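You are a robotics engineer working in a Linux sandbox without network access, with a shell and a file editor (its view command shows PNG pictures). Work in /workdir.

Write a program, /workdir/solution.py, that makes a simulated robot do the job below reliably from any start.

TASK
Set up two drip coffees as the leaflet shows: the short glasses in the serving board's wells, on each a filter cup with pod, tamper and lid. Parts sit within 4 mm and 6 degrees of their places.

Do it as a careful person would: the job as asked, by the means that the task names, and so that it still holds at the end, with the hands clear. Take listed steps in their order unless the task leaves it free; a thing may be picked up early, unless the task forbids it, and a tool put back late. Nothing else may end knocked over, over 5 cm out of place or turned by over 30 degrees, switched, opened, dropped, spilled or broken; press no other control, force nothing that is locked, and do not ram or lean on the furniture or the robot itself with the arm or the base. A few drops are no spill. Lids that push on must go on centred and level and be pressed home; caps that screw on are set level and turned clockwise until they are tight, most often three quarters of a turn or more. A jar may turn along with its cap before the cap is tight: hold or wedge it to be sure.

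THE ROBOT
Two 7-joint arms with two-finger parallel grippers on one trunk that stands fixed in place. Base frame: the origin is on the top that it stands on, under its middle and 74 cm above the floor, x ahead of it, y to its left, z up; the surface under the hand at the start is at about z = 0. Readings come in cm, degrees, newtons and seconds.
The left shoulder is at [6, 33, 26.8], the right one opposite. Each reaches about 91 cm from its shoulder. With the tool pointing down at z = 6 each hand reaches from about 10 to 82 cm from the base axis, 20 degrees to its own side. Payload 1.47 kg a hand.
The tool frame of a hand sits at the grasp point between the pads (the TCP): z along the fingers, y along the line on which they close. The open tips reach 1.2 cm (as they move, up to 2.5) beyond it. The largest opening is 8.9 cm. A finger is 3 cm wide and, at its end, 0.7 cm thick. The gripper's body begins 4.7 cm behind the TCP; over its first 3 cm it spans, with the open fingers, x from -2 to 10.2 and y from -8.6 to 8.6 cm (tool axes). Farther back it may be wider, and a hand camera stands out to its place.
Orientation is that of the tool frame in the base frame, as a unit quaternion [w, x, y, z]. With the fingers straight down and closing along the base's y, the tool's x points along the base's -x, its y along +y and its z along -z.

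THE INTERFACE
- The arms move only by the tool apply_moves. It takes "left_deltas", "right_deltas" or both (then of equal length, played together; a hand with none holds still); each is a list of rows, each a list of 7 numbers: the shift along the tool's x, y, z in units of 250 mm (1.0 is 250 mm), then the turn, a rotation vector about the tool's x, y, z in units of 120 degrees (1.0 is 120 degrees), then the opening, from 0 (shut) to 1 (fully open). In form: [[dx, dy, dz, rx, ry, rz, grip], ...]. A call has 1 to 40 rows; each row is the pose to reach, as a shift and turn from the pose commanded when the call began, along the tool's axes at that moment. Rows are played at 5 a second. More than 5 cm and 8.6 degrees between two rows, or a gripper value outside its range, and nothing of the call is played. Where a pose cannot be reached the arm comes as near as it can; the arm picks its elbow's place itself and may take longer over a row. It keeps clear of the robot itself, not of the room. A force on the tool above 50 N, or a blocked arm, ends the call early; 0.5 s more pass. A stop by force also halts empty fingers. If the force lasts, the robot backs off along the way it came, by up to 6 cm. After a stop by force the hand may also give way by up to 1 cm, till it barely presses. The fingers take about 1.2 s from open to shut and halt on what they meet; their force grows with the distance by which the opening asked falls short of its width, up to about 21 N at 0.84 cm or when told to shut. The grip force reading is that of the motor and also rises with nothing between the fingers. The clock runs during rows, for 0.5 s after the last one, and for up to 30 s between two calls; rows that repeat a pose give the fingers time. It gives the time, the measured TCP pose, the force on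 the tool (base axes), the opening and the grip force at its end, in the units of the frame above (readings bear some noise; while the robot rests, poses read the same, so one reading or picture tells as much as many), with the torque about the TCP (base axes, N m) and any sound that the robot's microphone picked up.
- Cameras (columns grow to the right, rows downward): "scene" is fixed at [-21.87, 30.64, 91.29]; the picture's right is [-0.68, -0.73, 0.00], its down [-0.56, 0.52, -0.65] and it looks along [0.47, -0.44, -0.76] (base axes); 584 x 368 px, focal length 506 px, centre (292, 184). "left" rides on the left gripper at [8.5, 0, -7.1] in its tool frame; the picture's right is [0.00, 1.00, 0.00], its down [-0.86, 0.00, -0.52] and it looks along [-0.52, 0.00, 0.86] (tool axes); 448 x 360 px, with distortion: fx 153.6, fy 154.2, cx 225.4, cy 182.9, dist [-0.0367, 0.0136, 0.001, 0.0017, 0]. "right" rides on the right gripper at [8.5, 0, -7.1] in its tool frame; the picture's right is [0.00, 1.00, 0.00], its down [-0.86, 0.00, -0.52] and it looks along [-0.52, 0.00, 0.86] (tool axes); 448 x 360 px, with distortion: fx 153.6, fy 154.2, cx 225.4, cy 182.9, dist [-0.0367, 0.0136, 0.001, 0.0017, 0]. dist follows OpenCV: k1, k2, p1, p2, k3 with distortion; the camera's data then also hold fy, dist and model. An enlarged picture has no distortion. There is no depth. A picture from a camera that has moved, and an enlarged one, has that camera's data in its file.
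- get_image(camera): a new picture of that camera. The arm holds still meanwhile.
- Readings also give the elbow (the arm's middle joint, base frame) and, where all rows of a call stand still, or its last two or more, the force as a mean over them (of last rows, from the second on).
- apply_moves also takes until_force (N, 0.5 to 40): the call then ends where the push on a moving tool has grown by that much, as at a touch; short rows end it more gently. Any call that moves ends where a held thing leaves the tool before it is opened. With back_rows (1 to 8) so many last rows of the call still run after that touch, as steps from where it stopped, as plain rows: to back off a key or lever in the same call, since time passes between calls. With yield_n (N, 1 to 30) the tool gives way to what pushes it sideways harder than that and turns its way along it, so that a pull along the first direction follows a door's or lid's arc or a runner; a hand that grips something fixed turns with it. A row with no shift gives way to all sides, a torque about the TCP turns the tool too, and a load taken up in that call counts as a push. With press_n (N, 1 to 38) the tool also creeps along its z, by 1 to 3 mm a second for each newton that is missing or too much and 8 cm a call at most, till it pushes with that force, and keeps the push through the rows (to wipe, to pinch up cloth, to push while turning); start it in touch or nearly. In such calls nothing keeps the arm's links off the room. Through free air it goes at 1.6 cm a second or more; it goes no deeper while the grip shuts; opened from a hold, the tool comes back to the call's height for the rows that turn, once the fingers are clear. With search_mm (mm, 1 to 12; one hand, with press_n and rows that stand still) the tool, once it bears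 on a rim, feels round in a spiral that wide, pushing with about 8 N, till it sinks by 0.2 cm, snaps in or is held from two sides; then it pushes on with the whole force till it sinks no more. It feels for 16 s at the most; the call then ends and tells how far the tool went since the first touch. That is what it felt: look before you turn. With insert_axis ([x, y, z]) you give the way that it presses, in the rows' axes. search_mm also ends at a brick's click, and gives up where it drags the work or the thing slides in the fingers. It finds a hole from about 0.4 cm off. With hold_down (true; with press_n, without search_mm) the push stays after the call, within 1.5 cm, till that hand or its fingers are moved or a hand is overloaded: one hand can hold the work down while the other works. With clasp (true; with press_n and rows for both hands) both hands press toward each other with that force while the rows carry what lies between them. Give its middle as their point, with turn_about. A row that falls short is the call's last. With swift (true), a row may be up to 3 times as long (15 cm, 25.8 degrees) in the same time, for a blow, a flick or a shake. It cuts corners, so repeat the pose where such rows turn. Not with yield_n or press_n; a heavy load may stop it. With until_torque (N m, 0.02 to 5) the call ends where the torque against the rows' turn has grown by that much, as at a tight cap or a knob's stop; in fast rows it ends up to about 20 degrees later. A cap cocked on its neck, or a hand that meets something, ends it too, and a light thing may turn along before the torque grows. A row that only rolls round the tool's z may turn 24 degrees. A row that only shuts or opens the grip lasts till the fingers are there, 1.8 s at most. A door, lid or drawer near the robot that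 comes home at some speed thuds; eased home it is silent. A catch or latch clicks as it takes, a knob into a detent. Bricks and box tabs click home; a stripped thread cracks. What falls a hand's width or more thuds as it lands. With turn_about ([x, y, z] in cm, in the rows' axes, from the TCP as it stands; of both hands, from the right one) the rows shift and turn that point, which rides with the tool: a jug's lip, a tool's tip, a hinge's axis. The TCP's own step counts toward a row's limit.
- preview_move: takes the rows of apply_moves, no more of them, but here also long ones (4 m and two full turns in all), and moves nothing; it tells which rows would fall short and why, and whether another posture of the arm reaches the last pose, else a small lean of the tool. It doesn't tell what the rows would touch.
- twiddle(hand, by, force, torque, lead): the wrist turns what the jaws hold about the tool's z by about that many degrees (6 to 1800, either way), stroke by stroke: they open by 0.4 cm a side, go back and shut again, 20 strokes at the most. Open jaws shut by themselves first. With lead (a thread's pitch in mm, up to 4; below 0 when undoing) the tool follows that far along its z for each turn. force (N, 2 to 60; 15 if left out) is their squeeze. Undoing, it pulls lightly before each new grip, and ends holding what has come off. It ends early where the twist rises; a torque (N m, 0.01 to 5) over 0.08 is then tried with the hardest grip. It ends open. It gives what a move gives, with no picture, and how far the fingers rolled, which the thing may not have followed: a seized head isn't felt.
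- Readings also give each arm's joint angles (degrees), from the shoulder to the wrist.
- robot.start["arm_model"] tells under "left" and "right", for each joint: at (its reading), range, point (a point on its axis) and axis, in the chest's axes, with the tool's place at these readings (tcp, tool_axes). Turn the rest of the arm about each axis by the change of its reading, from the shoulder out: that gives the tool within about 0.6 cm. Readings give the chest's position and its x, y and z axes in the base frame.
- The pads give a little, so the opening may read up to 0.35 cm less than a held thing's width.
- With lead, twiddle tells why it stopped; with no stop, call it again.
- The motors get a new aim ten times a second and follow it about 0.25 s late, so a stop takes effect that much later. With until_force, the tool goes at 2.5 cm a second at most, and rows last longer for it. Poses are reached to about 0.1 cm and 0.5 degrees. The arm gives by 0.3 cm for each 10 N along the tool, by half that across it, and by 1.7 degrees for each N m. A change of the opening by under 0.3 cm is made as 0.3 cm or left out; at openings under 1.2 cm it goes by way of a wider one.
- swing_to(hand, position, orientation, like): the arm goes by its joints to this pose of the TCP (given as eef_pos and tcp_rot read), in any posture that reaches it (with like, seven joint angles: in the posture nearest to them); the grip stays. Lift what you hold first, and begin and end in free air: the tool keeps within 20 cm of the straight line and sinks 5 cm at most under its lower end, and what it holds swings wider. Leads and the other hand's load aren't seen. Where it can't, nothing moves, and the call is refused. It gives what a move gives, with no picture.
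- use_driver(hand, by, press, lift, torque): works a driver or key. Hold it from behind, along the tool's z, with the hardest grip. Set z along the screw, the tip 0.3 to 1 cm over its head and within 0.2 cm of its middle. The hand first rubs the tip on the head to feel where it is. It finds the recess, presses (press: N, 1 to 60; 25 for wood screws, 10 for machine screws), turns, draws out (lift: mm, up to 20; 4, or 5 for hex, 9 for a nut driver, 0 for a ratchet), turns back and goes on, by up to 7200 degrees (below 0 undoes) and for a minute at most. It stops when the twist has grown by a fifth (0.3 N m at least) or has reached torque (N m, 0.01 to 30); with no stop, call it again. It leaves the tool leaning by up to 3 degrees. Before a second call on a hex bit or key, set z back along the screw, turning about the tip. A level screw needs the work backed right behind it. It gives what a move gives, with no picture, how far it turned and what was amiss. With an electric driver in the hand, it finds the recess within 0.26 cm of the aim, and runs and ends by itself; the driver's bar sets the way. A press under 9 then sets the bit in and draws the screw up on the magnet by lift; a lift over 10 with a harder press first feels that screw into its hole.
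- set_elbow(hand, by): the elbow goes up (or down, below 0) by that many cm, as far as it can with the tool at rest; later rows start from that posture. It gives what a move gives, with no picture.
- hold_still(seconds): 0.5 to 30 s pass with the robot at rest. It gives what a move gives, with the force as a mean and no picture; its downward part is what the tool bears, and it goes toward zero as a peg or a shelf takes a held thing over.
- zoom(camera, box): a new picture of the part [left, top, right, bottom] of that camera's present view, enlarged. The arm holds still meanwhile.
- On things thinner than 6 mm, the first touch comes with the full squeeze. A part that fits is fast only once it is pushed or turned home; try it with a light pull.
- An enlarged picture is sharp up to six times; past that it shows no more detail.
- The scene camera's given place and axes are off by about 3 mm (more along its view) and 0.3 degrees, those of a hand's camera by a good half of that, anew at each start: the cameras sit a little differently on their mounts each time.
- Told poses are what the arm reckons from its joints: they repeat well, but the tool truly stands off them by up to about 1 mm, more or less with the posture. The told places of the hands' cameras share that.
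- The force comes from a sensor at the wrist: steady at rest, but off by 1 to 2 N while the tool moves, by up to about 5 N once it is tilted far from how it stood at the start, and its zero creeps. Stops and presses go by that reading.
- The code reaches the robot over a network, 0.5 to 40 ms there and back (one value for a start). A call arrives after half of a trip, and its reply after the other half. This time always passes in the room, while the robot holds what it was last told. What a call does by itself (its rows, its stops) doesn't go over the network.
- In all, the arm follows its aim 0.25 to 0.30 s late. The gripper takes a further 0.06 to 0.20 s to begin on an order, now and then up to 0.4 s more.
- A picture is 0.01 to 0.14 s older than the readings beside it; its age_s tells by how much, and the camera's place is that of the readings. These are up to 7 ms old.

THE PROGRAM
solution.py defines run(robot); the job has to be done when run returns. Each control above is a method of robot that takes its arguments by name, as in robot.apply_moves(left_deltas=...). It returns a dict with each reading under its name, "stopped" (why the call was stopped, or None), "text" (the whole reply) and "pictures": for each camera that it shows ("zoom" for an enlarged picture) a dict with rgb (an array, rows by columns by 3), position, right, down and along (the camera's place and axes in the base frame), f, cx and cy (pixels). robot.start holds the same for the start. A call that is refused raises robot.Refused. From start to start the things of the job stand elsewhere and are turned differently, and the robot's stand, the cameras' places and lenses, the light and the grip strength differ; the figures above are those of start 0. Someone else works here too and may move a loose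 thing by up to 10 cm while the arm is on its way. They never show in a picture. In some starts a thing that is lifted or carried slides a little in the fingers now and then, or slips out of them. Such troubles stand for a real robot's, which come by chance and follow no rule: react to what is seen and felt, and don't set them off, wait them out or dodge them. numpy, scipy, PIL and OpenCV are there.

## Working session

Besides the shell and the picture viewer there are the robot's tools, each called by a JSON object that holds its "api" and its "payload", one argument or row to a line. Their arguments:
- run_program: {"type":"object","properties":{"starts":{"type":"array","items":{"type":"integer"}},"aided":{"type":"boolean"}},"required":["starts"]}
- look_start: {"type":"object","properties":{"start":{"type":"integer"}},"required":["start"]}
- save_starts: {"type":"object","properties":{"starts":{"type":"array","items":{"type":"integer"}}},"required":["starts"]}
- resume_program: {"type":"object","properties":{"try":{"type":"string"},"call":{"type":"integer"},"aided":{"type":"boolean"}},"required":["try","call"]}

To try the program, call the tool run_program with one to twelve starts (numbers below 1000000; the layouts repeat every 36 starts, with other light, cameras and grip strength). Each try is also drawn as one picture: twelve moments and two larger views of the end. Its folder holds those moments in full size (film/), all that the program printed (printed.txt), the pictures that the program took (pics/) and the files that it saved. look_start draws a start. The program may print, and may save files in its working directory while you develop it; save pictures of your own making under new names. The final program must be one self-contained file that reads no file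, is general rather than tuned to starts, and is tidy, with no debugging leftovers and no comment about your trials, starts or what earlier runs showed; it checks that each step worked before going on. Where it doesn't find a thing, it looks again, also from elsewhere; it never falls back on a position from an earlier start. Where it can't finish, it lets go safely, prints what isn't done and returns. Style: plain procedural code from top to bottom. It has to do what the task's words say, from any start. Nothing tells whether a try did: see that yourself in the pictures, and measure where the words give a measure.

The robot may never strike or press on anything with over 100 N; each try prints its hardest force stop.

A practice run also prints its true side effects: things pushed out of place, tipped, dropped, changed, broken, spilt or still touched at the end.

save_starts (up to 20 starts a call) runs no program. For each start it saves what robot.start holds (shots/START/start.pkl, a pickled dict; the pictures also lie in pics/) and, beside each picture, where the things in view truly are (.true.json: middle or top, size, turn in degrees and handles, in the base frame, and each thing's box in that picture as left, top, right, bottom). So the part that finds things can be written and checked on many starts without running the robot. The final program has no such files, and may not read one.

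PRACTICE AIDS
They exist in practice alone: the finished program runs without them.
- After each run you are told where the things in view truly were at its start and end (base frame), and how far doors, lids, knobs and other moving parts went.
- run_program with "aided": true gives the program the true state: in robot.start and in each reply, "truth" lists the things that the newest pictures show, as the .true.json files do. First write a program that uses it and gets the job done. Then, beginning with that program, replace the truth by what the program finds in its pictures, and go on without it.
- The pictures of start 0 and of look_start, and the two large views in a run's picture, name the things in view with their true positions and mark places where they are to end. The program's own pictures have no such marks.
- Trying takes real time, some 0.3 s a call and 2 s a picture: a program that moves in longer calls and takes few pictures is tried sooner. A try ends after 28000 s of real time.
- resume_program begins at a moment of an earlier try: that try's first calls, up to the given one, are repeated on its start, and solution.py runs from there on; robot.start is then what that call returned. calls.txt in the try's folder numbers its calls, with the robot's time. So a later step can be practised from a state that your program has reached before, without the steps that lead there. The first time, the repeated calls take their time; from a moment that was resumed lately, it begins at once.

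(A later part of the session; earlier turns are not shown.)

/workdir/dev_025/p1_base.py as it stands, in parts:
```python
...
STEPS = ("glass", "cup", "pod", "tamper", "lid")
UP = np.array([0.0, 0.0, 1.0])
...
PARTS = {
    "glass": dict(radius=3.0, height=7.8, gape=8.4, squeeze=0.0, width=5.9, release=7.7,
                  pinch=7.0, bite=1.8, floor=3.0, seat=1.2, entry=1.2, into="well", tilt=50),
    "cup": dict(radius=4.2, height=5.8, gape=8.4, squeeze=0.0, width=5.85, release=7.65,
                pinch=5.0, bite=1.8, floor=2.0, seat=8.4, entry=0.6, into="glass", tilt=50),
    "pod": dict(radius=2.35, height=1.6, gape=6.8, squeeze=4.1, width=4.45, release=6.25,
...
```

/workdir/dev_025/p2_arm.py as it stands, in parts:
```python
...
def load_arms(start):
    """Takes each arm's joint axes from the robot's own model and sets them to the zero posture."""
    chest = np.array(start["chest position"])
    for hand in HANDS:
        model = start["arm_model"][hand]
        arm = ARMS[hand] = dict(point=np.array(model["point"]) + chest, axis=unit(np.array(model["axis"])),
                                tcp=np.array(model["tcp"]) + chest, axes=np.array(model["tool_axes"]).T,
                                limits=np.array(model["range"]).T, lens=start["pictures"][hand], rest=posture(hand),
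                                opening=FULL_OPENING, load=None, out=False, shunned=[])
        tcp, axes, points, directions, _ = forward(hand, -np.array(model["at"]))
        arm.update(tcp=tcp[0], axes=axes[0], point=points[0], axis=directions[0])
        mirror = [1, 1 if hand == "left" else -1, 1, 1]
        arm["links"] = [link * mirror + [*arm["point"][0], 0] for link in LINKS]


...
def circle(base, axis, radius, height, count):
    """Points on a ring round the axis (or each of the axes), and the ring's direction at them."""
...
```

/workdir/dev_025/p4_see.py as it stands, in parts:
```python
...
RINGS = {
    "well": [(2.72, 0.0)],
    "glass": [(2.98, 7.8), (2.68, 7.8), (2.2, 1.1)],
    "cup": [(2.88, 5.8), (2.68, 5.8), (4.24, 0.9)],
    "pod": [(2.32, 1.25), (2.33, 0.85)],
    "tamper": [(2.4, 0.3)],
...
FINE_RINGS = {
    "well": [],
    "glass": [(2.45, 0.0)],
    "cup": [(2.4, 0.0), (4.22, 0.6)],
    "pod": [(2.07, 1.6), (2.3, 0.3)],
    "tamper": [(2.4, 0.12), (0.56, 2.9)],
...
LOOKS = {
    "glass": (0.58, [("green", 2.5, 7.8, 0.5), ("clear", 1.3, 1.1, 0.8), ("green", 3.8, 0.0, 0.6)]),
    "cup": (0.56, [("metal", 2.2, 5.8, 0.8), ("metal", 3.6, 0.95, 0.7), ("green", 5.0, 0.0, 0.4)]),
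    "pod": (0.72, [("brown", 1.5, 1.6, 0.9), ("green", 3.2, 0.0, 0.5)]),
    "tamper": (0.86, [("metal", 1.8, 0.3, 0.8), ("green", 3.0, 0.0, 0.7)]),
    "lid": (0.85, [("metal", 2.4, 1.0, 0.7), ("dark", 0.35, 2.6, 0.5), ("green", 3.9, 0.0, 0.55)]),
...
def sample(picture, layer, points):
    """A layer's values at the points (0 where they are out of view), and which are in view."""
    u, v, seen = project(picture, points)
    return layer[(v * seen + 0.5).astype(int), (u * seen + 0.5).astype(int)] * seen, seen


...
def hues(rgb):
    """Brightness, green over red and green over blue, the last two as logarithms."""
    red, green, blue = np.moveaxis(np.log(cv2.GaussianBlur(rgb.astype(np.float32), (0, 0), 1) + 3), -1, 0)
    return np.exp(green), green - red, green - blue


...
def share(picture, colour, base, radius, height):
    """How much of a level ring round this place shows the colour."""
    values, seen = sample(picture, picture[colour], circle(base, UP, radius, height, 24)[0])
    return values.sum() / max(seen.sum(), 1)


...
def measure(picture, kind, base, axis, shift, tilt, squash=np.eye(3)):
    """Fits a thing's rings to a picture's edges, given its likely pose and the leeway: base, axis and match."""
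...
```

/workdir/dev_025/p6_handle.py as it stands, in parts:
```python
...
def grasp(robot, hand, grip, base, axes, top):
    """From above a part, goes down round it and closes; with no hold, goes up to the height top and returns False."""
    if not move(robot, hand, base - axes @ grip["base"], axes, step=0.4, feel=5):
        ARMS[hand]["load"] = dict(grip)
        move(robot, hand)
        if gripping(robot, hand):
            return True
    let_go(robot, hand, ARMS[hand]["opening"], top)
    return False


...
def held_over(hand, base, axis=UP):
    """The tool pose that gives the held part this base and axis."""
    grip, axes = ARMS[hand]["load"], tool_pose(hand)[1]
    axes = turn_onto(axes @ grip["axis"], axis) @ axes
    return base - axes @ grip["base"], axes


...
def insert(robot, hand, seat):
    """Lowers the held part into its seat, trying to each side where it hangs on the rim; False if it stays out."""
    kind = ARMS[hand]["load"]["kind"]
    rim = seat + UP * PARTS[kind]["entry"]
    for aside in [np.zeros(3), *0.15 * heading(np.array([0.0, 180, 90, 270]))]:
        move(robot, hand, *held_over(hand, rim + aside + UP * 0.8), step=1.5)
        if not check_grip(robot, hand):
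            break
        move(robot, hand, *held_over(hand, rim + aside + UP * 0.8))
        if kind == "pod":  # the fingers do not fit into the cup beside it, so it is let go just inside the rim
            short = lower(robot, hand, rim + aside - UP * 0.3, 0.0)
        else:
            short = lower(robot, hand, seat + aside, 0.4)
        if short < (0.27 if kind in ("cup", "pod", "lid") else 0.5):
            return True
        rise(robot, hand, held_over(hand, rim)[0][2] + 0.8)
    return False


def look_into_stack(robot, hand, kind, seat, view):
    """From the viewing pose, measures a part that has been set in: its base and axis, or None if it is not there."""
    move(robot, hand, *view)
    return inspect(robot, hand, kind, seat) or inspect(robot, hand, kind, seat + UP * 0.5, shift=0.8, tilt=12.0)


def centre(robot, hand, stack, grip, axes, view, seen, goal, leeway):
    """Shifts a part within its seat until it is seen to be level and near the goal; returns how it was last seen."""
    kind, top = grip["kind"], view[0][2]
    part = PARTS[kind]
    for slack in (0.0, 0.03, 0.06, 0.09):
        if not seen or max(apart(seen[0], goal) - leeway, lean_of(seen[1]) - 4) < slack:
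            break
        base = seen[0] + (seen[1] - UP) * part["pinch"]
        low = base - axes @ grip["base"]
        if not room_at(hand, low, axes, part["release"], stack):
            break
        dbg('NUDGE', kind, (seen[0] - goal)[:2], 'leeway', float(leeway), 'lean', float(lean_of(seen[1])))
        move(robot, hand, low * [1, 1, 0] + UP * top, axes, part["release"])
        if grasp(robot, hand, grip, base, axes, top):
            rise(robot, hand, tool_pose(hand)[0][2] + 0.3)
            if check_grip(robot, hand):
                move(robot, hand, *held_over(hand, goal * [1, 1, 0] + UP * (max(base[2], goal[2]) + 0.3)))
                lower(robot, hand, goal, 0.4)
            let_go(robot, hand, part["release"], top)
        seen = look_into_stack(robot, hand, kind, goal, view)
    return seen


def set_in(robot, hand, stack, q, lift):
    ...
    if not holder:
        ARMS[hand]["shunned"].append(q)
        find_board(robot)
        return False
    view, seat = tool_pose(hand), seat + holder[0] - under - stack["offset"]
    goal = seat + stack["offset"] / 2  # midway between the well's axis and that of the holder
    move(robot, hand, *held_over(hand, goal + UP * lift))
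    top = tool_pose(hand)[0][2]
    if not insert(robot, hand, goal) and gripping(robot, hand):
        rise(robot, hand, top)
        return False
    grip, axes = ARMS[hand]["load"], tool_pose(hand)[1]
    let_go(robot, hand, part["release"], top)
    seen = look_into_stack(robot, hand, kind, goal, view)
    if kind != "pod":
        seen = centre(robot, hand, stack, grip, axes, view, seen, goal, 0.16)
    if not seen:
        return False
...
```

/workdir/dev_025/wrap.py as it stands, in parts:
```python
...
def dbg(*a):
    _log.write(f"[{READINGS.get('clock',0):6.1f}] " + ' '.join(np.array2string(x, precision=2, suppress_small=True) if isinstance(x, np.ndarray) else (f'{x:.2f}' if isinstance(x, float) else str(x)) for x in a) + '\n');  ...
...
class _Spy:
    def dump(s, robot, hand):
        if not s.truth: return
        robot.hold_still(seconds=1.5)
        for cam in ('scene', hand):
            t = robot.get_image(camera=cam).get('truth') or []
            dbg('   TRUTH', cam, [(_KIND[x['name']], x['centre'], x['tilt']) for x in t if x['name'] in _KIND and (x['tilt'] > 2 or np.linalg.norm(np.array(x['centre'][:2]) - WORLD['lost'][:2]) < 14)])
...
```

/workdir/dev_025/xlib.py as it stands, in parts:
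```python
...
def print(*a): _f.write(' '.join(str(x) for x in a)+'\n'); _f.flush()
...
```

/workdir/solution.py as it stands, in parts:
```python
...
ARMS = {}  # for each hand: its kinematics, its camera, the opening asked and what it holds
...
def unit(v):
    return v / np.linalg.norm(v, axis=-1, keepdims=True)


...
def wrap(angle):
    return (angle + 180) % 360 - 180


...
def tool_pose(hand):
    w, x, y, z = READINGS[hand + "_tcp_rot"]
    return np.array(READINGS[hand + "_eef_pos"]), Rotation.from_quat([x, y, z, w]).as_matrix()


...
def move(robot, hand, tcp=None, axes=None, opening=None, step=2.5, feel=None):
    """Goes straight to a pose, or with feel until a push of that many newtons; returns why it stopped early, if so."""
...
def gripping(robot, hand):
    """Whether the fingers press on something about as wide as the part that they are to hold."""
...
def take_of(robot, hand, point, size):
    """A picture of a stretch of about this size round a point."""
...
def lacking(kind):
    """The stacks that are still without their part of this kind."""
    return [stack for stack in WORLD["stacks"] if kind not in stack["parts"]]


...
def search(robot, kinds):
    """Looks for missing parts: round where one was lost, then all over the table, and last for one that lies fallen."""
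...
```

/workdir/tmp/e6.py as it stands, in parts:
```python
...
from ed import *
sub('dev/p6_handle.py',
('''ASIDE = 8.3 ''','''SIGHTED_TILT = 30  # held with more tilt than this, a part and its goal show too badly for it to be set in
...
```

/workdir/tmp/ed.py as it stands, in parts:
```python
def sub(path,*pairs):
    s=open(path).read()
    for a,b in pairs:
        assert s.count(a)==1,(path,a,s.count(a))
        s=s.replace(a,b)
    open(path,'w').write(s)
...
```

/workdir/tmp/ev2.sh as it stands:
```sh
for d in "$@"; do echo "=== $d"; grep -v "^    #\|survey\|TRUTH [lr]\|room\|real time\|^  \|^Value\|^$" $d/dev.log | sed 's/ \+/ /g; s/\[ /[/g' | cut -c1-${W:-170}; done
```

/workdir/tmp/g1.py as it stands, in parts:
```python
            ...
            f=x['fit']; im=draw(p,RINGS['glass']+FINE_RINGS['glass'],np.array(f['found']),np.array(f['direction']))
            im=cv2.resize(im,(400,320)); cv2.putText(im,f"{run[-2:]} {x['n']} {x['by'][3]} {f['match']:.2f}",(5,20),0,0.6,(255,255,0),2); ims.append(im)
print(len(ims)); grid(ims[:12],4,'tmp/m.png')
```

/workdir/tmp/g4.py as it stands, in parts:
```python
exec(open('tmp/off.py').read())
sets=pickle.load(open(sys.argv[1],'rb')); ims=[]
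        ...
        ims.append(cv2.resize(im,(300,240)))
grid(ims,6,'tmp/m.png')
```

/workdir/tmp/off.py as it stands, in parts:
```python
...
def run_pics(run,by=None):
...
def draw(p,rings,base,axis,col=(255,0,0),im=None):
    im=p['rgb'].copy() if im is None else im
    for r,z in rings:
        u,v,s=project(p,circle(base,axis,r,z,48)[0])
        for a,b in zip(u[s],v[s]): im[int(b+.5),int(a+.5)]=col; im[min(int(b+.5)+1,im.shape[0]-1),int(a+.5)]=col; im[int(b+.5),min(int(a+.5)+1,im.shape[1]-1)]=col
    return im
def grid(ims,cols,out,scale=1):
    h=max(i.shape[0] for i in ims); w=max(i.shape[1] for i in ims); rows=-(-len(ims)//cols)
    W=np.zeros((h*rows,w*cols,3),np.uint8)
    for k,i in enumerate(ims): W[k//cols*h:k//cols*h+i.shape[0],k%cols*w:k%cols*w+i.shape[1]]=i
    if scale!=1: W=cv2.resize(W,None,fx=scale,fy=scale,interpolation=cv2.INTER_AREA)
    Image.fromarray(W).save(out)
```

```bash
cd /workdir && W=170 bash tmp/ev2.sh runs/026_start99 | sed -n '/choose pod/,$p' | head -50; for r in runs/026_*; do echo $r $(grep -c LOST $r/dev.log) $(grep -c RELAY $r/dev.log) $(grep -c FALLEN $r/dev.log); done; python3 tmp/fin.py runs/026_*
```

```text
[146.2] choose pod 0.02 right [15.29 6.96 0. ] 0 [77. 2. 0. 140. 0. 38. 2.]
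[154.9] see pod pick pic 54 moved [0.1 0.48 0.34] lean 0.06 match 0.71 err [-0.01, 0.15, 0.34]t0
[160.3] see pod check_grip pic 55 moved [-0.09 0.01 0.24] lean 0.74 match 0.71 err [-0.01, 0.1, 0.25]t0
[160.3] grip [-0.01 -0.09 2.59] tilt 0.00
[162.3] see cup set_in pic 56 moved [0.06 -0.01 0.37] lean 0.17 match 0.66 err [0.07, 0.04, 0.37]t0
[164.7] see pod check_grip pic 57 moved [-0.04 0.02 -0.01] lean 0.59 match 0.56 err [0.0, 0.08, 0.24]t1
[164.7] grip [-0.03 -0.13 2.6 ] tilt 0.00
[168.3] lowered, short by 0.03 off [-0.01 -0. ]
[171.9] see pod look_into_stack pic 58 moved [0.07 -0.05 0.12] lean 0.91 match 0.87 err [0.08, 0.06, 0.5]t0
[171.9] PLACED pod rel [0.01 -0.08 0. ] abs [0.12 -0.02] lean 0.91
[171.9] choose pod 0.02 right [39.87 -50.29 0. ] 0 [-27. -3. 0. 146. 0. 37. 3.]
[177.2] see pod pick pic 60 moved [0.37 -0.06 0.37] lean 0.47 match 0.67 err [0.08, -0.02, 0.37]t0
[182.7] see pod check_grip pic 61 moved [0. 0.1 0.23] lean 0.49 match 0.72 err [0.07, 0.0, 0.32]t0
[182.7] grip [-0.05 -0.09 2.6 ] tilt 0.00
[185.2] see cup set_in pic 62 moved [0.19 -0.14 0.31] lean 0.16 match 0.72 err [0.05, 0.02, 0.31]t0
[192.9] see pod look_into_stack pic 63 moved [-0.42 -0.62 0. ] lean 1.60 match 0.21 err [4.86, -11.88, 0.31]t0
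[192.9] see pod look_into_stack pic 64 moved [0.03 -0.05 0.48] lean 2.19 match 0.39 err [5.35, -11.28, 1.29]t0
[192.9] PLACED pod rel [-0.03 -0.01 0. ] abs [0.08 -0.08] lean 2.19
[192.9] choose tamper 0.03 right [65.65 -28.58 0. ] 0 [4. 32. -0. 94. 0. 54. -3.]
[201.1] see tamper pick pic 66 moved [0.13 0.02 0.39] lean 0.67 match 0.70 err [0.11, 0.02, 0.34]t0
[205.7] see tamper check_grip pic 67 moved [-0.05 0.07 0.27] lean 0.40 match 0.65 err [0.13, 0.1, 0.33]t0
[205.7] grip [-0.04 -0.07 3.92] tilt 0.00
[209.2] see cup set_in pic 68 moved [0.1 0.01 0.35] lean 0.11 match 0.75 err [0.11, 0.05, 0.35]t0
[211.7] see tamper check_grip pic 69 moved [0.03 0.02 0.06] lean 0.12 match 0.61 err [0.11, 0.11, 0.42]t0
[211.7] grip [-0. -0.08 3.86] tilt 0.00
[220.6] lowered, short by 0.07 off [0.09 -0. ]
[224.6] see tamper look_into_stack pic 70 moved [0.03 -0.06 0.18] lean 0.81 match 0.72 err [0.1, 0.04, 0.48]t0
[224.6] PLACED tamper rel [-0.02 -0.09 0. ] abs [0.08 -0.03] lean 0.81
[224.6] choose tamper 0.03 right [30.69 -5.21 0. ] 0 [48. -6. 0. 147. 0. 39. -4.]
[230.2] see tamper pick pic 72 moved [0.05 0.16 0.35] lean 0.55 match 0.78 err [0.04, 0.1, 0.3]t0
[235.3] see tamper check_grip pic 73 moved [-0.1 -0.05 0.34] lean 0.43 match 0.60 err [-0.02, 0.11, 0.34]t0
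[235.3] grip [-0.1 -0.05 3.86] tilt 0.00
[238.1] see cup set_in pic 74 moved [0.22 -0.19 0.39] lean 0.19 match 0.75 err [0.08, -0.03, 0.39]t0
[240.5] see tamper check_grip pic 75 moved [0.04 0.02 -0.33] lean 0.29 match 0.53 err [0.07, 0.02, 0.38]t0
[240.5] grip [-0.06 -0.07 4.18] tilt 0.00
[249.9] lowered, short by -0.46 off [-0.02 0.05]
[253.9] see tamper look_into_stack pic 76 moved [0.01 0.03 -0.32] lean 2.95 match 0.48 err [0.16, 0.02, 1.62]t0
[253.9] PLACED tamper rel [-0.04 0.06 0. ] abs [0.07 -0.01] lean 2.95
[253.9] choose lid 0.01 right [50.3 -39.16 0. ] 0 [-8. 7. 0. 132. 0. 42. -0.]
[259.7] see lid pick pic 78 moved [0.11 0.03 0.22] lean 1.25 match 0.72 err [0.08, 0.05, 0.22]t0
[264.4] see lid check_grip pic 79 moved [0.01 0.09 0.21] lean 1.26 match 0.59 err [0.03, 0.05, 0.15]t0
[264.4] grip [-0. -0.09 3.99] tilt 0.00
[267.4] see cup set_in pic 80 moved [0.06 -0. 0.35] lean 0.03 match 0.70 err [0.07, 0.04, 0.35]t0
[269.9] see lid check_grip pic 81 moved [0.01 -0.01 -0.02] lean 1.35 match 0.54 err [-0.05, 0.1, 0.15]t0
[269.9] grip [0. -0.07 4.02] tilt 0.00
[275.3] lowered, short by -0.06 off [0.07 0.02]
[278.8] see lid look_into_stack pic 82 moved [0.09 0.02 -0.03] lean 1.95 match 0.71 err [0.0, 0.08, 0.22]t0
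[278.8] PLACED lid rel [0.04 -0.01 0. ] abs [0.14 0.05] lean 1.95
[278.8] choose lid 0.02 right [60.99 -50.2 0. ] 0 [-17. 28. -0. 101. 0. 51. -2.]
[286.9] see lid pick pic 84 moved [0.08 -0.04 0.19] lean 1.01 match 0.72 err [0.01, 0.04, 0.19]t0
runs/026_start100 2 1 0
runs/026_start101 0 0 0
runs/026_start82 0 0 0
runs/026_start83 0 0 0
runs/026_start92 1 1 1
runs/026_start93 1 1 1
runs/026_start94 0 0 0
runs/026_start95 1 1 0
runs/026_start96 0 0 0
runs/026_start97 0 0 0
runs/026_start98 0 1 0
runs/026_start99 0 0 0
runs/026_start96 pod 1 abs [0.06 0.37] rel [0.  0.3] tilt 0 dz 0.0
glass 24 abs pct50/90/max [0.09 0.13 0.19] rel [0.09 0.13 0.19] tilt 0.0 dz 0.0 0.0
cup 24 abs pct50/90/max [0.1  0.18 0.24] rel [0.1  0.22 0.22] tilt 0.0 dz 0.0 0.0
pod 23 abs pct50/90/max [0.12 0.23 0.37] rel [0.14 0.22 0.3 ] tilt 0.0 dz 0.0 0.0
tamper 23 abs pct50/90/max [0.11 0.22 0.23] rel [0.1 0.1 0.2] tilt 0.0 dz 0.0 0.0
lid 24 abs pct50/90/max [0.11 0.23 0.28] rel [0.1  0.18 0.2 ] tilt 0.0 dz 0.0 0.0
```

```bash
cd /workdir && sed -n '/182.7\]    grip/,/192.9\] PLACED/p' runs/026_start99/dev.log | cut -c1-220; cat > tmp/g5.py <<'E'
exec(open('tmp/off.py').read())
ims=[]; run=sys.argv[1]; want=[int(a) for a in sys.argv[2:]]
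for x,p in run_pics(run,by=['inspect']):
    if x['n'] in want:
        f=x['fit']; k=f['kind']; im=draw(p,RINGS[k]+FINE_RINGS[k],np.array(f['found']),np.array(f['direction']))
        im=cv2.resize(im,(400,320)); cv2.putText(im,f"{x['n']} {x['by'][3]} {f['match']:.2f}",(5,20),0,0.6,(255,255,0),2); ims.append(im)
grid(ims,4,'tmp/m.png')
E
python3 tmp/g5.py runs/026_start99 58 61 62 63 64 74 76 70; W=170 bash tmp/ev2.sh runs/026_start96 | sed -n '/choose pod/,/choose tamper/p' | grep "PLACED\|NUDGE\|look_into"
```

```text
[ 182.7]    grip [-0.05 -0.09  2.6 ] tilt 0.00
    #161 swing r [35.62, -37.8, 19.23] q[-8, -32, -2, 152, 0, 60, 2] F[-0.3, -0.3, 0.1] op4.39 9.6N  
    #162 swing r [29.73, -29.75, 20.31] q[8, -48, 0, 160, 0, 69, 0] F[0.0, -0.4, 0.0] op4.39 10.0N  
[ 185.2]   see cup set_in pic 62 moved [ 0.19 -0.14  0.31] lean 0.16 match 0.72 err [0.05, 0.02, 0.31]t0
    #164 apply r [36.12, -29.1, 20.52] q[7, -32, 0, 150, 0, 62, 0] F[0.0, -0.2, 0.3] op4.0 0.0N stopped in row 4 (right hand): the held thing left the tool; the commanded pose is now the 
    #165 apply r [38.12, -28.82, 17.95] q[7, -25, 0, 150, 0, 56, 0] F[-0.1, -0.4, 0.5] op4.0 0.1N  
    #168 apply r [38.13, -28.83, 17.93] q[7, -25, 0, 150, 0, 56, 0] F[-0.3, -0.3, 0.6] op6.32 0.0N  
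    #169 apply r [38.13, -28.84, 20.47] q[7, -27, 0, 147, 0, 61, 0] F[0.0, -0.1, 0.3] op6.32 0.1N  
    #170 apply r [29.74, -29.77, 20.33] q[7, -48, 0, 160, 0, 69, 0] F[0.1, -0.3, 0.6] op6.32 0.0N  
[ 192.9]   see pod look_into_stack pic 63 moved [-0.42 -0.62  0.  ] lean 1.60 match 0.21 err [4.86, -11.88, 0.31]t0
[ 192.9]   see pod look_into_stack pic 64 moved [ 0.03 -0.05  0.48] lean 2.19 match 0.39 err [5.35, -11.28, 1.29]t0
[ 192.9] PLACED pod rel [-0.03 -0.01  0.  ] abs [ 0.08 -0.08] lean 2.19
[171.4] see pod look_into_stack pic 48 moved [-0.04 0.22 0.19] lean 1.39 match 0.87 err [0.06, -0.17, 0.26]t0
[171.4] PLACED pod rel [-0.04 0.25 0. ] abs [-0.04 0.2 ] lean 1.39
[195.8] see pod look_into_stack pic 54 moved [0.06 -0.09 0.1 ] lean 0.72 match 0.87 err [0.1, -0.01, 0.23]t0
[195.8] PLACED pod rel [0.12 -0.04 0. ] abs [0. -0.15] lean 0.72
```

View /workdir/tmp/m.png

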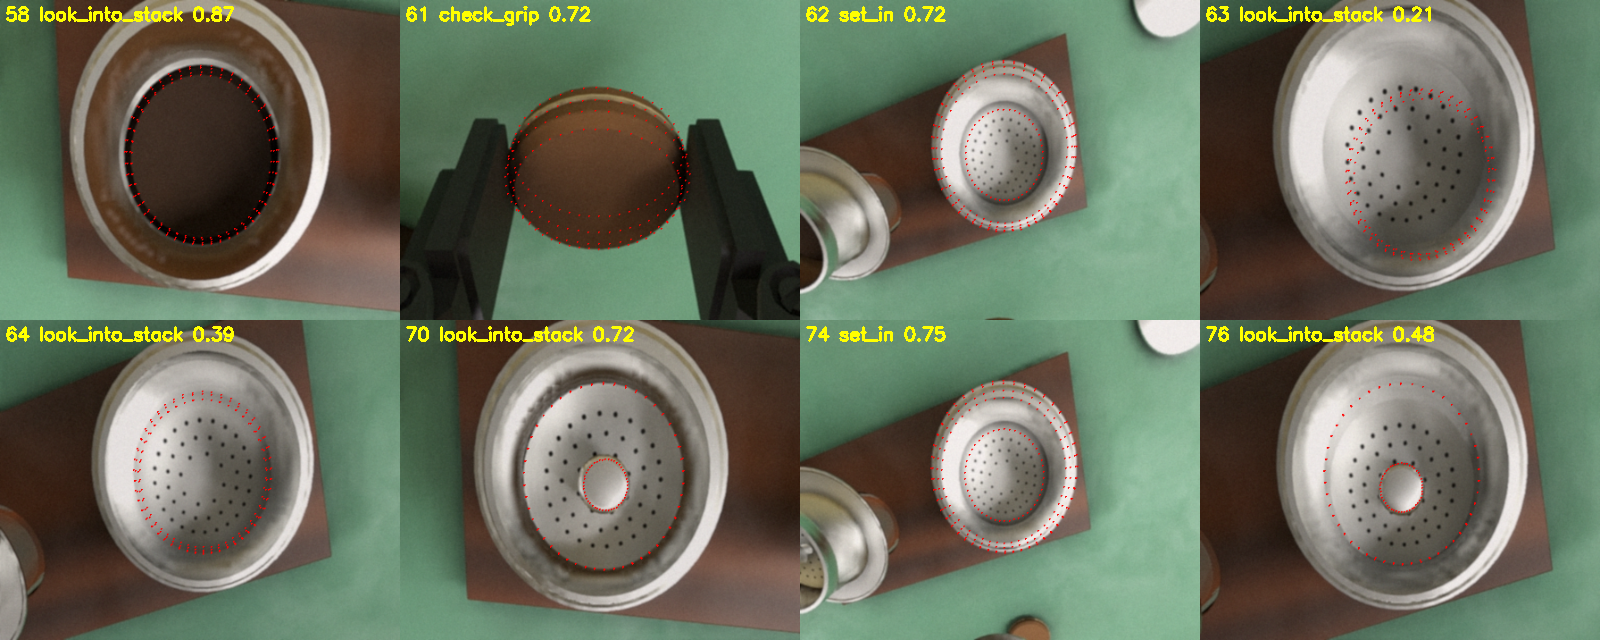

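```bash
cd /workdir && cat > tmp/g6.py <<'E'
exec(open('tmp/off.py').read())
from multiprocessing import Pool
import collections
def probes(p,kind,b):
    return [round(float(share(p,c,b,r,z)),2) for c,r,z,_ in LOOKS[kind][1] if c!='green']+[round(float(share(p,'dark',b,1.5,{'pod':1.6}.get(kind,0.3))),2)]
def one(run):
    R=[]
    for x,p in run_pics(run,by=['set_in']):
        f=x.get('fit')
        if not f: continue
        if x['by'][3]=='set_in':
            kind=x['load']; seat=np.array(f['found']); seat[2]+=PARTS[kind]['seat']-f['base'][2]
            for lab,b,sh,t in (('neg1',seat,0.4,4.0),('neg2',seat+UP*0.5,0.8,12.0)):
                fb,fa,m=measure(p,kind,b,UP,sh,t); R.append((kind,lab,m,probes(p,kind,fb),run,x['n']))
        elif x['by'][3]=='look_into_stack':
            R.append((f['kind'],'pos',f['match'],probes(p,f['kind'],np.array(f['found'])),run,x['n']))
    return R
with Pool(2) as P: R=sum(P.map(one,sorted(sum([glob.glob(a) for a in sys.argv[1:]],[]))),[])
pickle.dump(R,open('tmp/neg.pkl','wb'))
np.set_printoptions(precision=2,suppress=True,linewidth=200)
for kind in STEPS:
    for lab in ('pos','neg1','neg2'):
        r=[x for x in R if x[:2]==(kind,lab)]; m=np.sort([x[2] for x in r]); pr=np.array([x[3] for x in r])
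        print(kind,lab,len(r),m[:3],m[-3:],'probes min',np.sort(pr,0)[:3].T.tolist(),'max',pr.max(0))
E
time OMP_NUM_THREADS=1 python3 tmp/g6.py 'runs/026_*' 'runs/025_*'
```

```text
glass pos 47 [0.71 0.75 0.75] [0.82 0.82 0.84] probes min [[1.0, 1.0, 1.0], [0.0, 0.0, 0.0]] max [1.   0.46]
glass neg1 47 [0.28 0.28 0.28] [0.4 0.4 0.4] probes min [[0.0, 0.0, 0.0], [0.0, 0.0, 0.0]] max [0.42 1.  ]
glass neg2 47 [0.32 0.32 0.34] [0.42 0.43 0.45] probes min [[0.0, 0.0, 0.0], [0.0, 0.0, 0.0]] max [0.54 1.  ]
cup pos 46 [0.64 0.7  0.71] [0.85 0.86 0.87] probes min [[1.0, 1.0, 1.0], [1.0, 1.0, 1.0], [0.0, 0.0, 0.0]] max [1.   1.   0.88]
cup neg1 46 [0.12 0.13 0.15] [0.28 0.28 0.32] probes min [[0.0, 0.05, 0.08], [0.0, 0.0, 0.0], [0.04, 0.25, 0.29]] max [0.42 0.21 0.75]
cup neg2 46 [0.13 0.14 0.15] [0.3  0.3  0.33] probes min [[0.0, 0.0, 0.04], [0.0, 0.0, 0.0], [0.0, 0.0, 0.17]] max [0.46 0.39 0.75]
pod pos 25 [0.21 0.39 0.81] [0.88 0.89 0.89] probes min [[0.0, 0.0, 0.92], [0.42, 0.67, 1.0]] max [1. 1.]
pod neg1 24 [0.64 0.64 0.66] [0.78 0.79 0.8 ] probes min [[0.0, 0.0, 0.0], [0.0, 0.0, 0.0]] max [0.   0.42]
pod neg2 24 [0.68 0.68 0.7 ] [0.83 0.83 0.84] probes min [[0.0, 0.0, 0.0], [0.0, 0.0, 0.04]] max [0.   0.54]
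tamper pos 24 [0.48 0.69 0.7 ] [0.8  0.8  0.82] probes min [[1.0, 1.0, 1.0], [0.0, 0.0, 0.0]] max [1.   0.42]
tamper neg1 24 [0.33 0.37 0.37] [0.49 0.5  0.56] probes min [[0.0, 0.0, 0.0], [0.0, 1.0, 1.0]] max [1. 1.]
tamper neg2 24 [0.41 0.41 0.42] [0.49 0.51 0.51] probes min [[0.0, 0.0, 0.0], [0.12, 1.0, 1.0]] max [1. 1.]
lid pos 24 [0.64 0.69 0.7 ] [0.77 0.79 0.8 ] probes min [[1.0, 1.0, 1.0], [0.46, 0.75, 1.0], [0.0, 0.0, 0.0]] max [1.   1.   0.17]
lid neg1 24 [0.36 0.57 0.57] [0.61 0.61 0.62] probes min [[1.0, 1.0, 1.0], [0.0, 0.0, 0.0], [0.0, 0.0, 0.0]] max [1.   0.   0.33]
lid neg2 24 [0.47 0.48 0.48] [0.61 0.61 0.61] probes min [[0.96, 1.0, 1.0], [0.0, 0.0, 0.0], [0.0, 0.0, 0.0]] max [1.   0.   0.21]
real	0m23.358s
user	0m41.951s
sys	0m1.659s
```

```bash
cd /workdir && cat > tmp/g7.py <<'E'
exec(open('tmp/off.py').read())
np.set_printoptions(precision=2,suppress=True,linewidth=200)
ims=[];rows=[]
for run in sorted(glob.glob('runs/026_*')):
    for x,p in run_pics(run,by=['set_in']):
        f=x.get('fit')
        if not f: continue
        b=np.array(f['found']); light,a,_=hues(p['rgb'])
        if x['by'][3]=='look_into_stack' and f['kind']=='pod' and f['match']>0.5:
            pts=circle(b,UP,1.5,1.6,24)[0]; print('pod',run[-3:],np.percentile(sample(p,light,pts)[0],[0,50,100]),np.percentile(sample(p,a,pts)[0],[0,50,100]))
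        if x['by'][3]=='look_into_stack' and f['kind']=='lid':
            s=[share(p,'dark',b,r,z) for r,z in ((0.35,2.6),(0.6,2.6),(0.6,2.0),(0.3,1.6))]; rows.append(s)
            ims.append((s[0],cv2.resize(p['rgb'],(300,240))))
        if x['by'][3]=='set_in' and x['load']=='lid':
            b[2]+=5.1; s=[share(p,'dark',b,r,z) for r,z in ((0.35,2.6),(0.6,2.6),(0.6,2.0),(0.3,1.6))]
            if max(s)>0: print('neg',np.array(s))
print(np.sort(rows,0)[:5])
grid([i for _,i in sorted(ims,key=lambda a:a[0])[:5]],5,'tmp/m.png')
E
python3 tmp/g7.py
```

```text
pod 100 [47.13 57.26 65.7 ] [-0.3  -0.27 -0.25]
pod 100 [35.25 56.61 66.69] [-0.31 -0.28 -0.26]
neg [0.   0.08 0.08 0.  ]
pod 101 [31.22 53.99 64.79] [-0.27 -0.25 -0.24]
pod 101 [34.3  38.44 51.88] [-0.38 -0.35 -0.33]
neg [0.   0.21 0.25 0.  ]
pod t82 [18.87 24.6  34.76] [-0.34 -0.24 -0.19]
pod t82 [13.21 24.85 38.97] [-0.33 -0.24 -0.17]
neg [0.   0.12 0.   0.  ]
pod t83 [16.12 39.9  49.62] [-0.48 -0.38 -0.34]
pod t83 [27.12 47.84 55.27] [-0.41 -0.38 -0.34]
neg [0.   0.04 0.04 0.  ]
neg [0.   0.12 0.17 0.  ]
pod t92 [41.39 58.16 66.71] [-0.27 -0.24 -0.23]
pod t92 [50.77 61.29 69.46] [-0.26 -0.24 -0.23]
pod t93 [10.43 17.48 35.42] [-0.37 -0.28 -0.22]
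pod t93 [41.11 44.32 52.12] [-0.3  -0.28 -0.25]
neg [0.   0.08 0.   0.  ]
pod t94 [29.07 34.13 47.79] [-0.32 -0.29 -0.27]
pod t94 [31.15 34.83 52.34] [-0.33 -0.31 -0.28]
neg [0.   0.21 0.17 0.  ]
neg [0.   0.21 0.08 0.  ]
pod t95 [38.56 53.73 62.82] [-0.31 -0.29 -0.28]
pod t95 [30.   50.21 63.29] [-0.31 -0.3  -0.27]
pod t96 [30.79 45.76 52.28] [-0.28 -0.26 -0.24]
pod t96 [17.1  41.56 51.76] [-0.32 -0.26 -0.23]
neg [0.   0.04 0.   0.  ]
pod t97 [24.59 28.18 42.15] [-0.28 -0.26 -0.23]
pod t97 [20.87 24.02 36.28] [-0.3  -0.26 -0.23]
neg [0.   0.25 0.21 0.  ]
pod t98 [19.96 25.68 35.66] [-0.37 -0.31 -0.26]
pod t98 [47.13 57.61 61.58] [-0.31 -0.29 -0.26]
neg [0.   0.25 0.21 0.  ]
neg [0.   0.08 0.08 0.  ]
pod t99 [15.86 38.37 49.82] [-0.42 -0.3  -0.27]
neg [0.   0.08 0.17 0.  ]
neg [0.04 0.17 0.17 0.  ]
[[0.46 0.54 0.54 0.5 ]
 [0.75 0.71 0.71 0.92]
 [1.   0.75 0.75 1.  ]
 [1.   0.83 0.79 1.  ]
 [1.   0.83 0.83 1.  ]]
```

View /workdir/tmp/m.png

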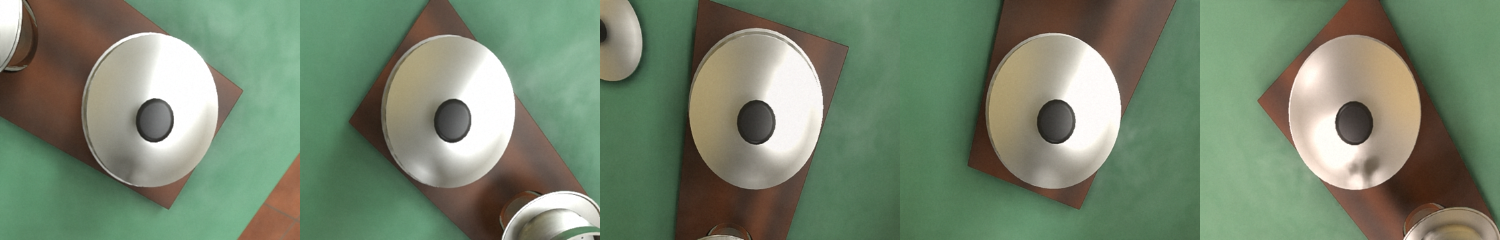

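```bash
cd /workdir && cat > tmp/e7.py <<'E'
import sys; sys.path.insert(0,'tmp')
from ed import *
sub('dev/p6_handle.py',
('''        move(robot, hand, *held_over(hand, rim + aside + UP * 0.8), step=1.5)
        if not check_grip''','''        if gripping(robot, hand):
            move(robot, hand, *held_over(hand, rim + aside + UP * 0.8), step=1.5)
        if not check_grip'''),
('''def centre(robot,''','''def has_colours(robot, hand, kind, base):
    """Whether a place in a stack shows this part's own colours; its rings alone could be those of the part below."""
    picture = take_of(robot, hand, base + UP * PARTS[kind]["height"] / 2, 14)
    return all(share(picture, colour, base, radius, height) >= 0.8 * least
               for colour, radius, height, least in LOOKS[kind][1] if colour != "green")


def centre(robot,'''),
('''    if not insert(robot, hand, goal) and gripping(robot, hand):
        rise''','''    seated, held = insert(robot, hand, goal), gripping(robot, hand)
    if held and not seated:
        rise'''),
('''    seen = look_into_stack(robot, hand, kind, goal, view)
    if kind != "pod":''','''    seen = look_into_stack(robot, hand, kind, goal, view)
    if seen and not held and not has_colours(robot, hand, kind, seen[0]):
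        return False
    if kind != "pod":'''),
)
E
python3 tmp/e7.py
cat > dev/drop2.py <<'E'

# ---- dev harness: lets a part fall near its stack
_insert = insert
_rng = np.random.default_rng()
_todo = list(_rng.choice(DROPS, NDROP, replace=False))
def insert(robot, hand, seat):
    kind = ARMS[hand]['load']['kind']
    if kind in _todo and (_rng.random() < 0.5 or len(lacking(kind)) == 1):
        _todo.remove(kind)
        tcp, axes = tool_pose(hand)
        d = _rng.uniform(0, 8.3)
        move(robot, hand, tcp - unit(axes[:, 0] * [1, 1, 0]) * d)
        load, ARMS[hand]['load'] = ARMS[hand]['load'], None
        move(robot, hand, opening=PARTS[kind]['gape'])
        dbg('DROP', kind, float(d))
        ARMS[hand]['load'] = load
        move(robot, hand)
    return _insert(robot, hand, seat)
E
cat > build.sh <<'E'
#!/bin/bash
cd /workdir; cat dev/p[0-9]_*.py dev/wrap.py > solution.py
if [ -n "$1" ]; then echo "$1" >> solution.py; cat dev/${2:-drop}.py >> solution.py; fi
python3 -m py_compile solution.py
E
cat > tmp/slips.py <<'E'
import glob,re,sys,json
for f in sorted(sum([glob.glob(a+'/dev.log') for a in sys.argv[1:]],[])):
    L=open(f).read().split('\n')
    if any('DROP' in l for l in L): continue
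    last=''
    for i,l in enumerate(L):
        m=re.search(r'see (\w+) (\w+) pic',l)
        if m: last=m[1]+' '+m[2]
        if 'choose' in l: kind=l.split('choose')[1].split()[0]
        if 'held thing left' in l:
            t=next((x for x in L[i:i+25] if 'TRUTH scene' in x),'')
            print(f[5:-8],kind,'after',last,l.split()[1],re.search(r'\[.*?\]',l)[0],re.findall(r"\('%s', (\[[^\]]*\], \d+)\)"%kind,t))
E
python3 tmp/slips.py 'runs/0*'
```

```text
Traceback (most recent call last):
  File "/workdir/tmp/slips.py", line 12, in <module>
    print(f[5:-8],kind,'after',last,l.split()[1],re.search(r'\[.*?\]',l)[0],re.findall(r"\('%s', (\[[^\]]*\], \d+)\)"%kind,t))
                  ^^^^
NameError: name 'kind' is not defined
```

```bash
cd /workdir && sed -i "s/    last=''/    last=kind=''/" tmp/slips.py && python3 tmp/slips.py 'runs/0*'
```

```text
008_start0  after  swing [28.5 -6.  24. ] []
013_start19 tamper after tamper pick apply [35.67, -5.66, 8.83] ['[35.6, -5.3, 1.5], 0']
013_start19 tamper after tamper check_grip swing [81.96, -2.49, 9.42] ['[85.0, -8.1, 1.5], 0']
014_start37 cup after cup pick apply [8.25, -7.69, 12.5] ['[6.8, -7.0, 2.9], 0']
014_start42 tamper after tamper pick apply [24.52, 19.68, 9.91] ['[24.5, 20.3, 1.5], 0']
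014_start46 glass after glass pick apply [38.15, 16.79, 16.65] ['[36.3, 8.4, 2.8], 86']
015_start41 lid after lid check_grip swing [41.35, -12.38, 19.34] ['[40.4, -13.7, 1.5], 0']
018_start51 pod after pod pick apply [32.75, 19.36, 8.73] ['[32.7, 19.4, 0.8], 0']
021_start67 glass after glass pick apply [79.13, 0.6, 15.51] ['[72.7, 7.1, 2.8], 86']
021_start70 cup after cup check_grip swing [21.49, -0.49, 19.41] ['[18.6, 0.0, 2.9], 0']
022_start67 pod after pod pick apply [57.55, 31.65, 8.86] ['[57.3, 31.6, 0.8], 0']
022_start74 tamper after tamper check_grip swing [40.59, -60.47, 12.65] ['[34.7, -60.6, 1.5], 0']
022_start75 tamper after tamper pick apply [27.34, -28.69, 10.19] ['[26.8, -29.1, 1.5], 0']
022_start76 glass after glass pick apply [70.1, 41.02, 13.54] ['[70.3, 41.2, 3.9], 0']
022_start79 cup after cup pick apply [54.21, -57.51, 12.54] ['[56.7, -56.7, 2.9], 0']
023_start76 cup after cup pick apply [32.91, 38.31, 12.54] ['[33.3, 38.3, 2.9], 0']
023_start82 cup after cup pick apply [33.14, -43.14, 12.51] ['[33.4, -43.0, 2.9], 0']
023_start82 cup after cup check_grip swing [21.23, 5.9, 24.24] ['[19.2, 19.0, 3.6], 104', '[28.9, -2.7, 11.3], 0']
023_start83 glass after glass pick apply [12.07, -11.67, 16.64] ['[21.6, -8.3, 2.7], 86']
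023_start87 pod after pod check_grip swing [34.08, -22.63, 18.53] ['[33.1, -10.3, 10.0], 0', '[32.2, -20.3, 0.8], 0']
023_start87 pod after pod check_grip swing [18.67, -2.81, 20.62] ['[17.8, -1.9, 0.8], 0']
023_start88 tamper after tamper pick apply [81.21, 0.18, 9.25] ['[82.3, -0.1, 1.5], 0']
023_start92 glass after glass check_grip swing [41.17, -31.76, 20.25] ['[38.2, -32.3, 5.1], 0', '[48.2, -49.4, 2.7], 86']
026_start100 pod after pod check_grip swing [22.79, -14.34, 20.68] ['[29.7, -19.8, 10.0], 0', '[19.7, -17.1, 0.8], 0']
026_start100 tamper after tamper pick apply [17.11, -21.04, 10.13] ['[29.8, -19.9, 12.3], 0', '[18.0, -22.6, 1.5], 0']
026_start92 glass after glass pick apply [54.86, -28.66, 16.65] ['[49.8, -21.4, 2.8], 86']
026_start93 glass after glass pick apply [46.25, -39.31, 16.58] ['[40.5, -33.1, 2.8], 86']
026_start99 pod after cup set_in apply [36.12, -29.1, 20.52] []
```

```bash
cd /workdir && ./build.sh "DROPS=['glass','cup','pod','tamper','lid']; NDROP=2" drop2 && rm -rf runs/025_*/pics
```

```text
(no output)
```

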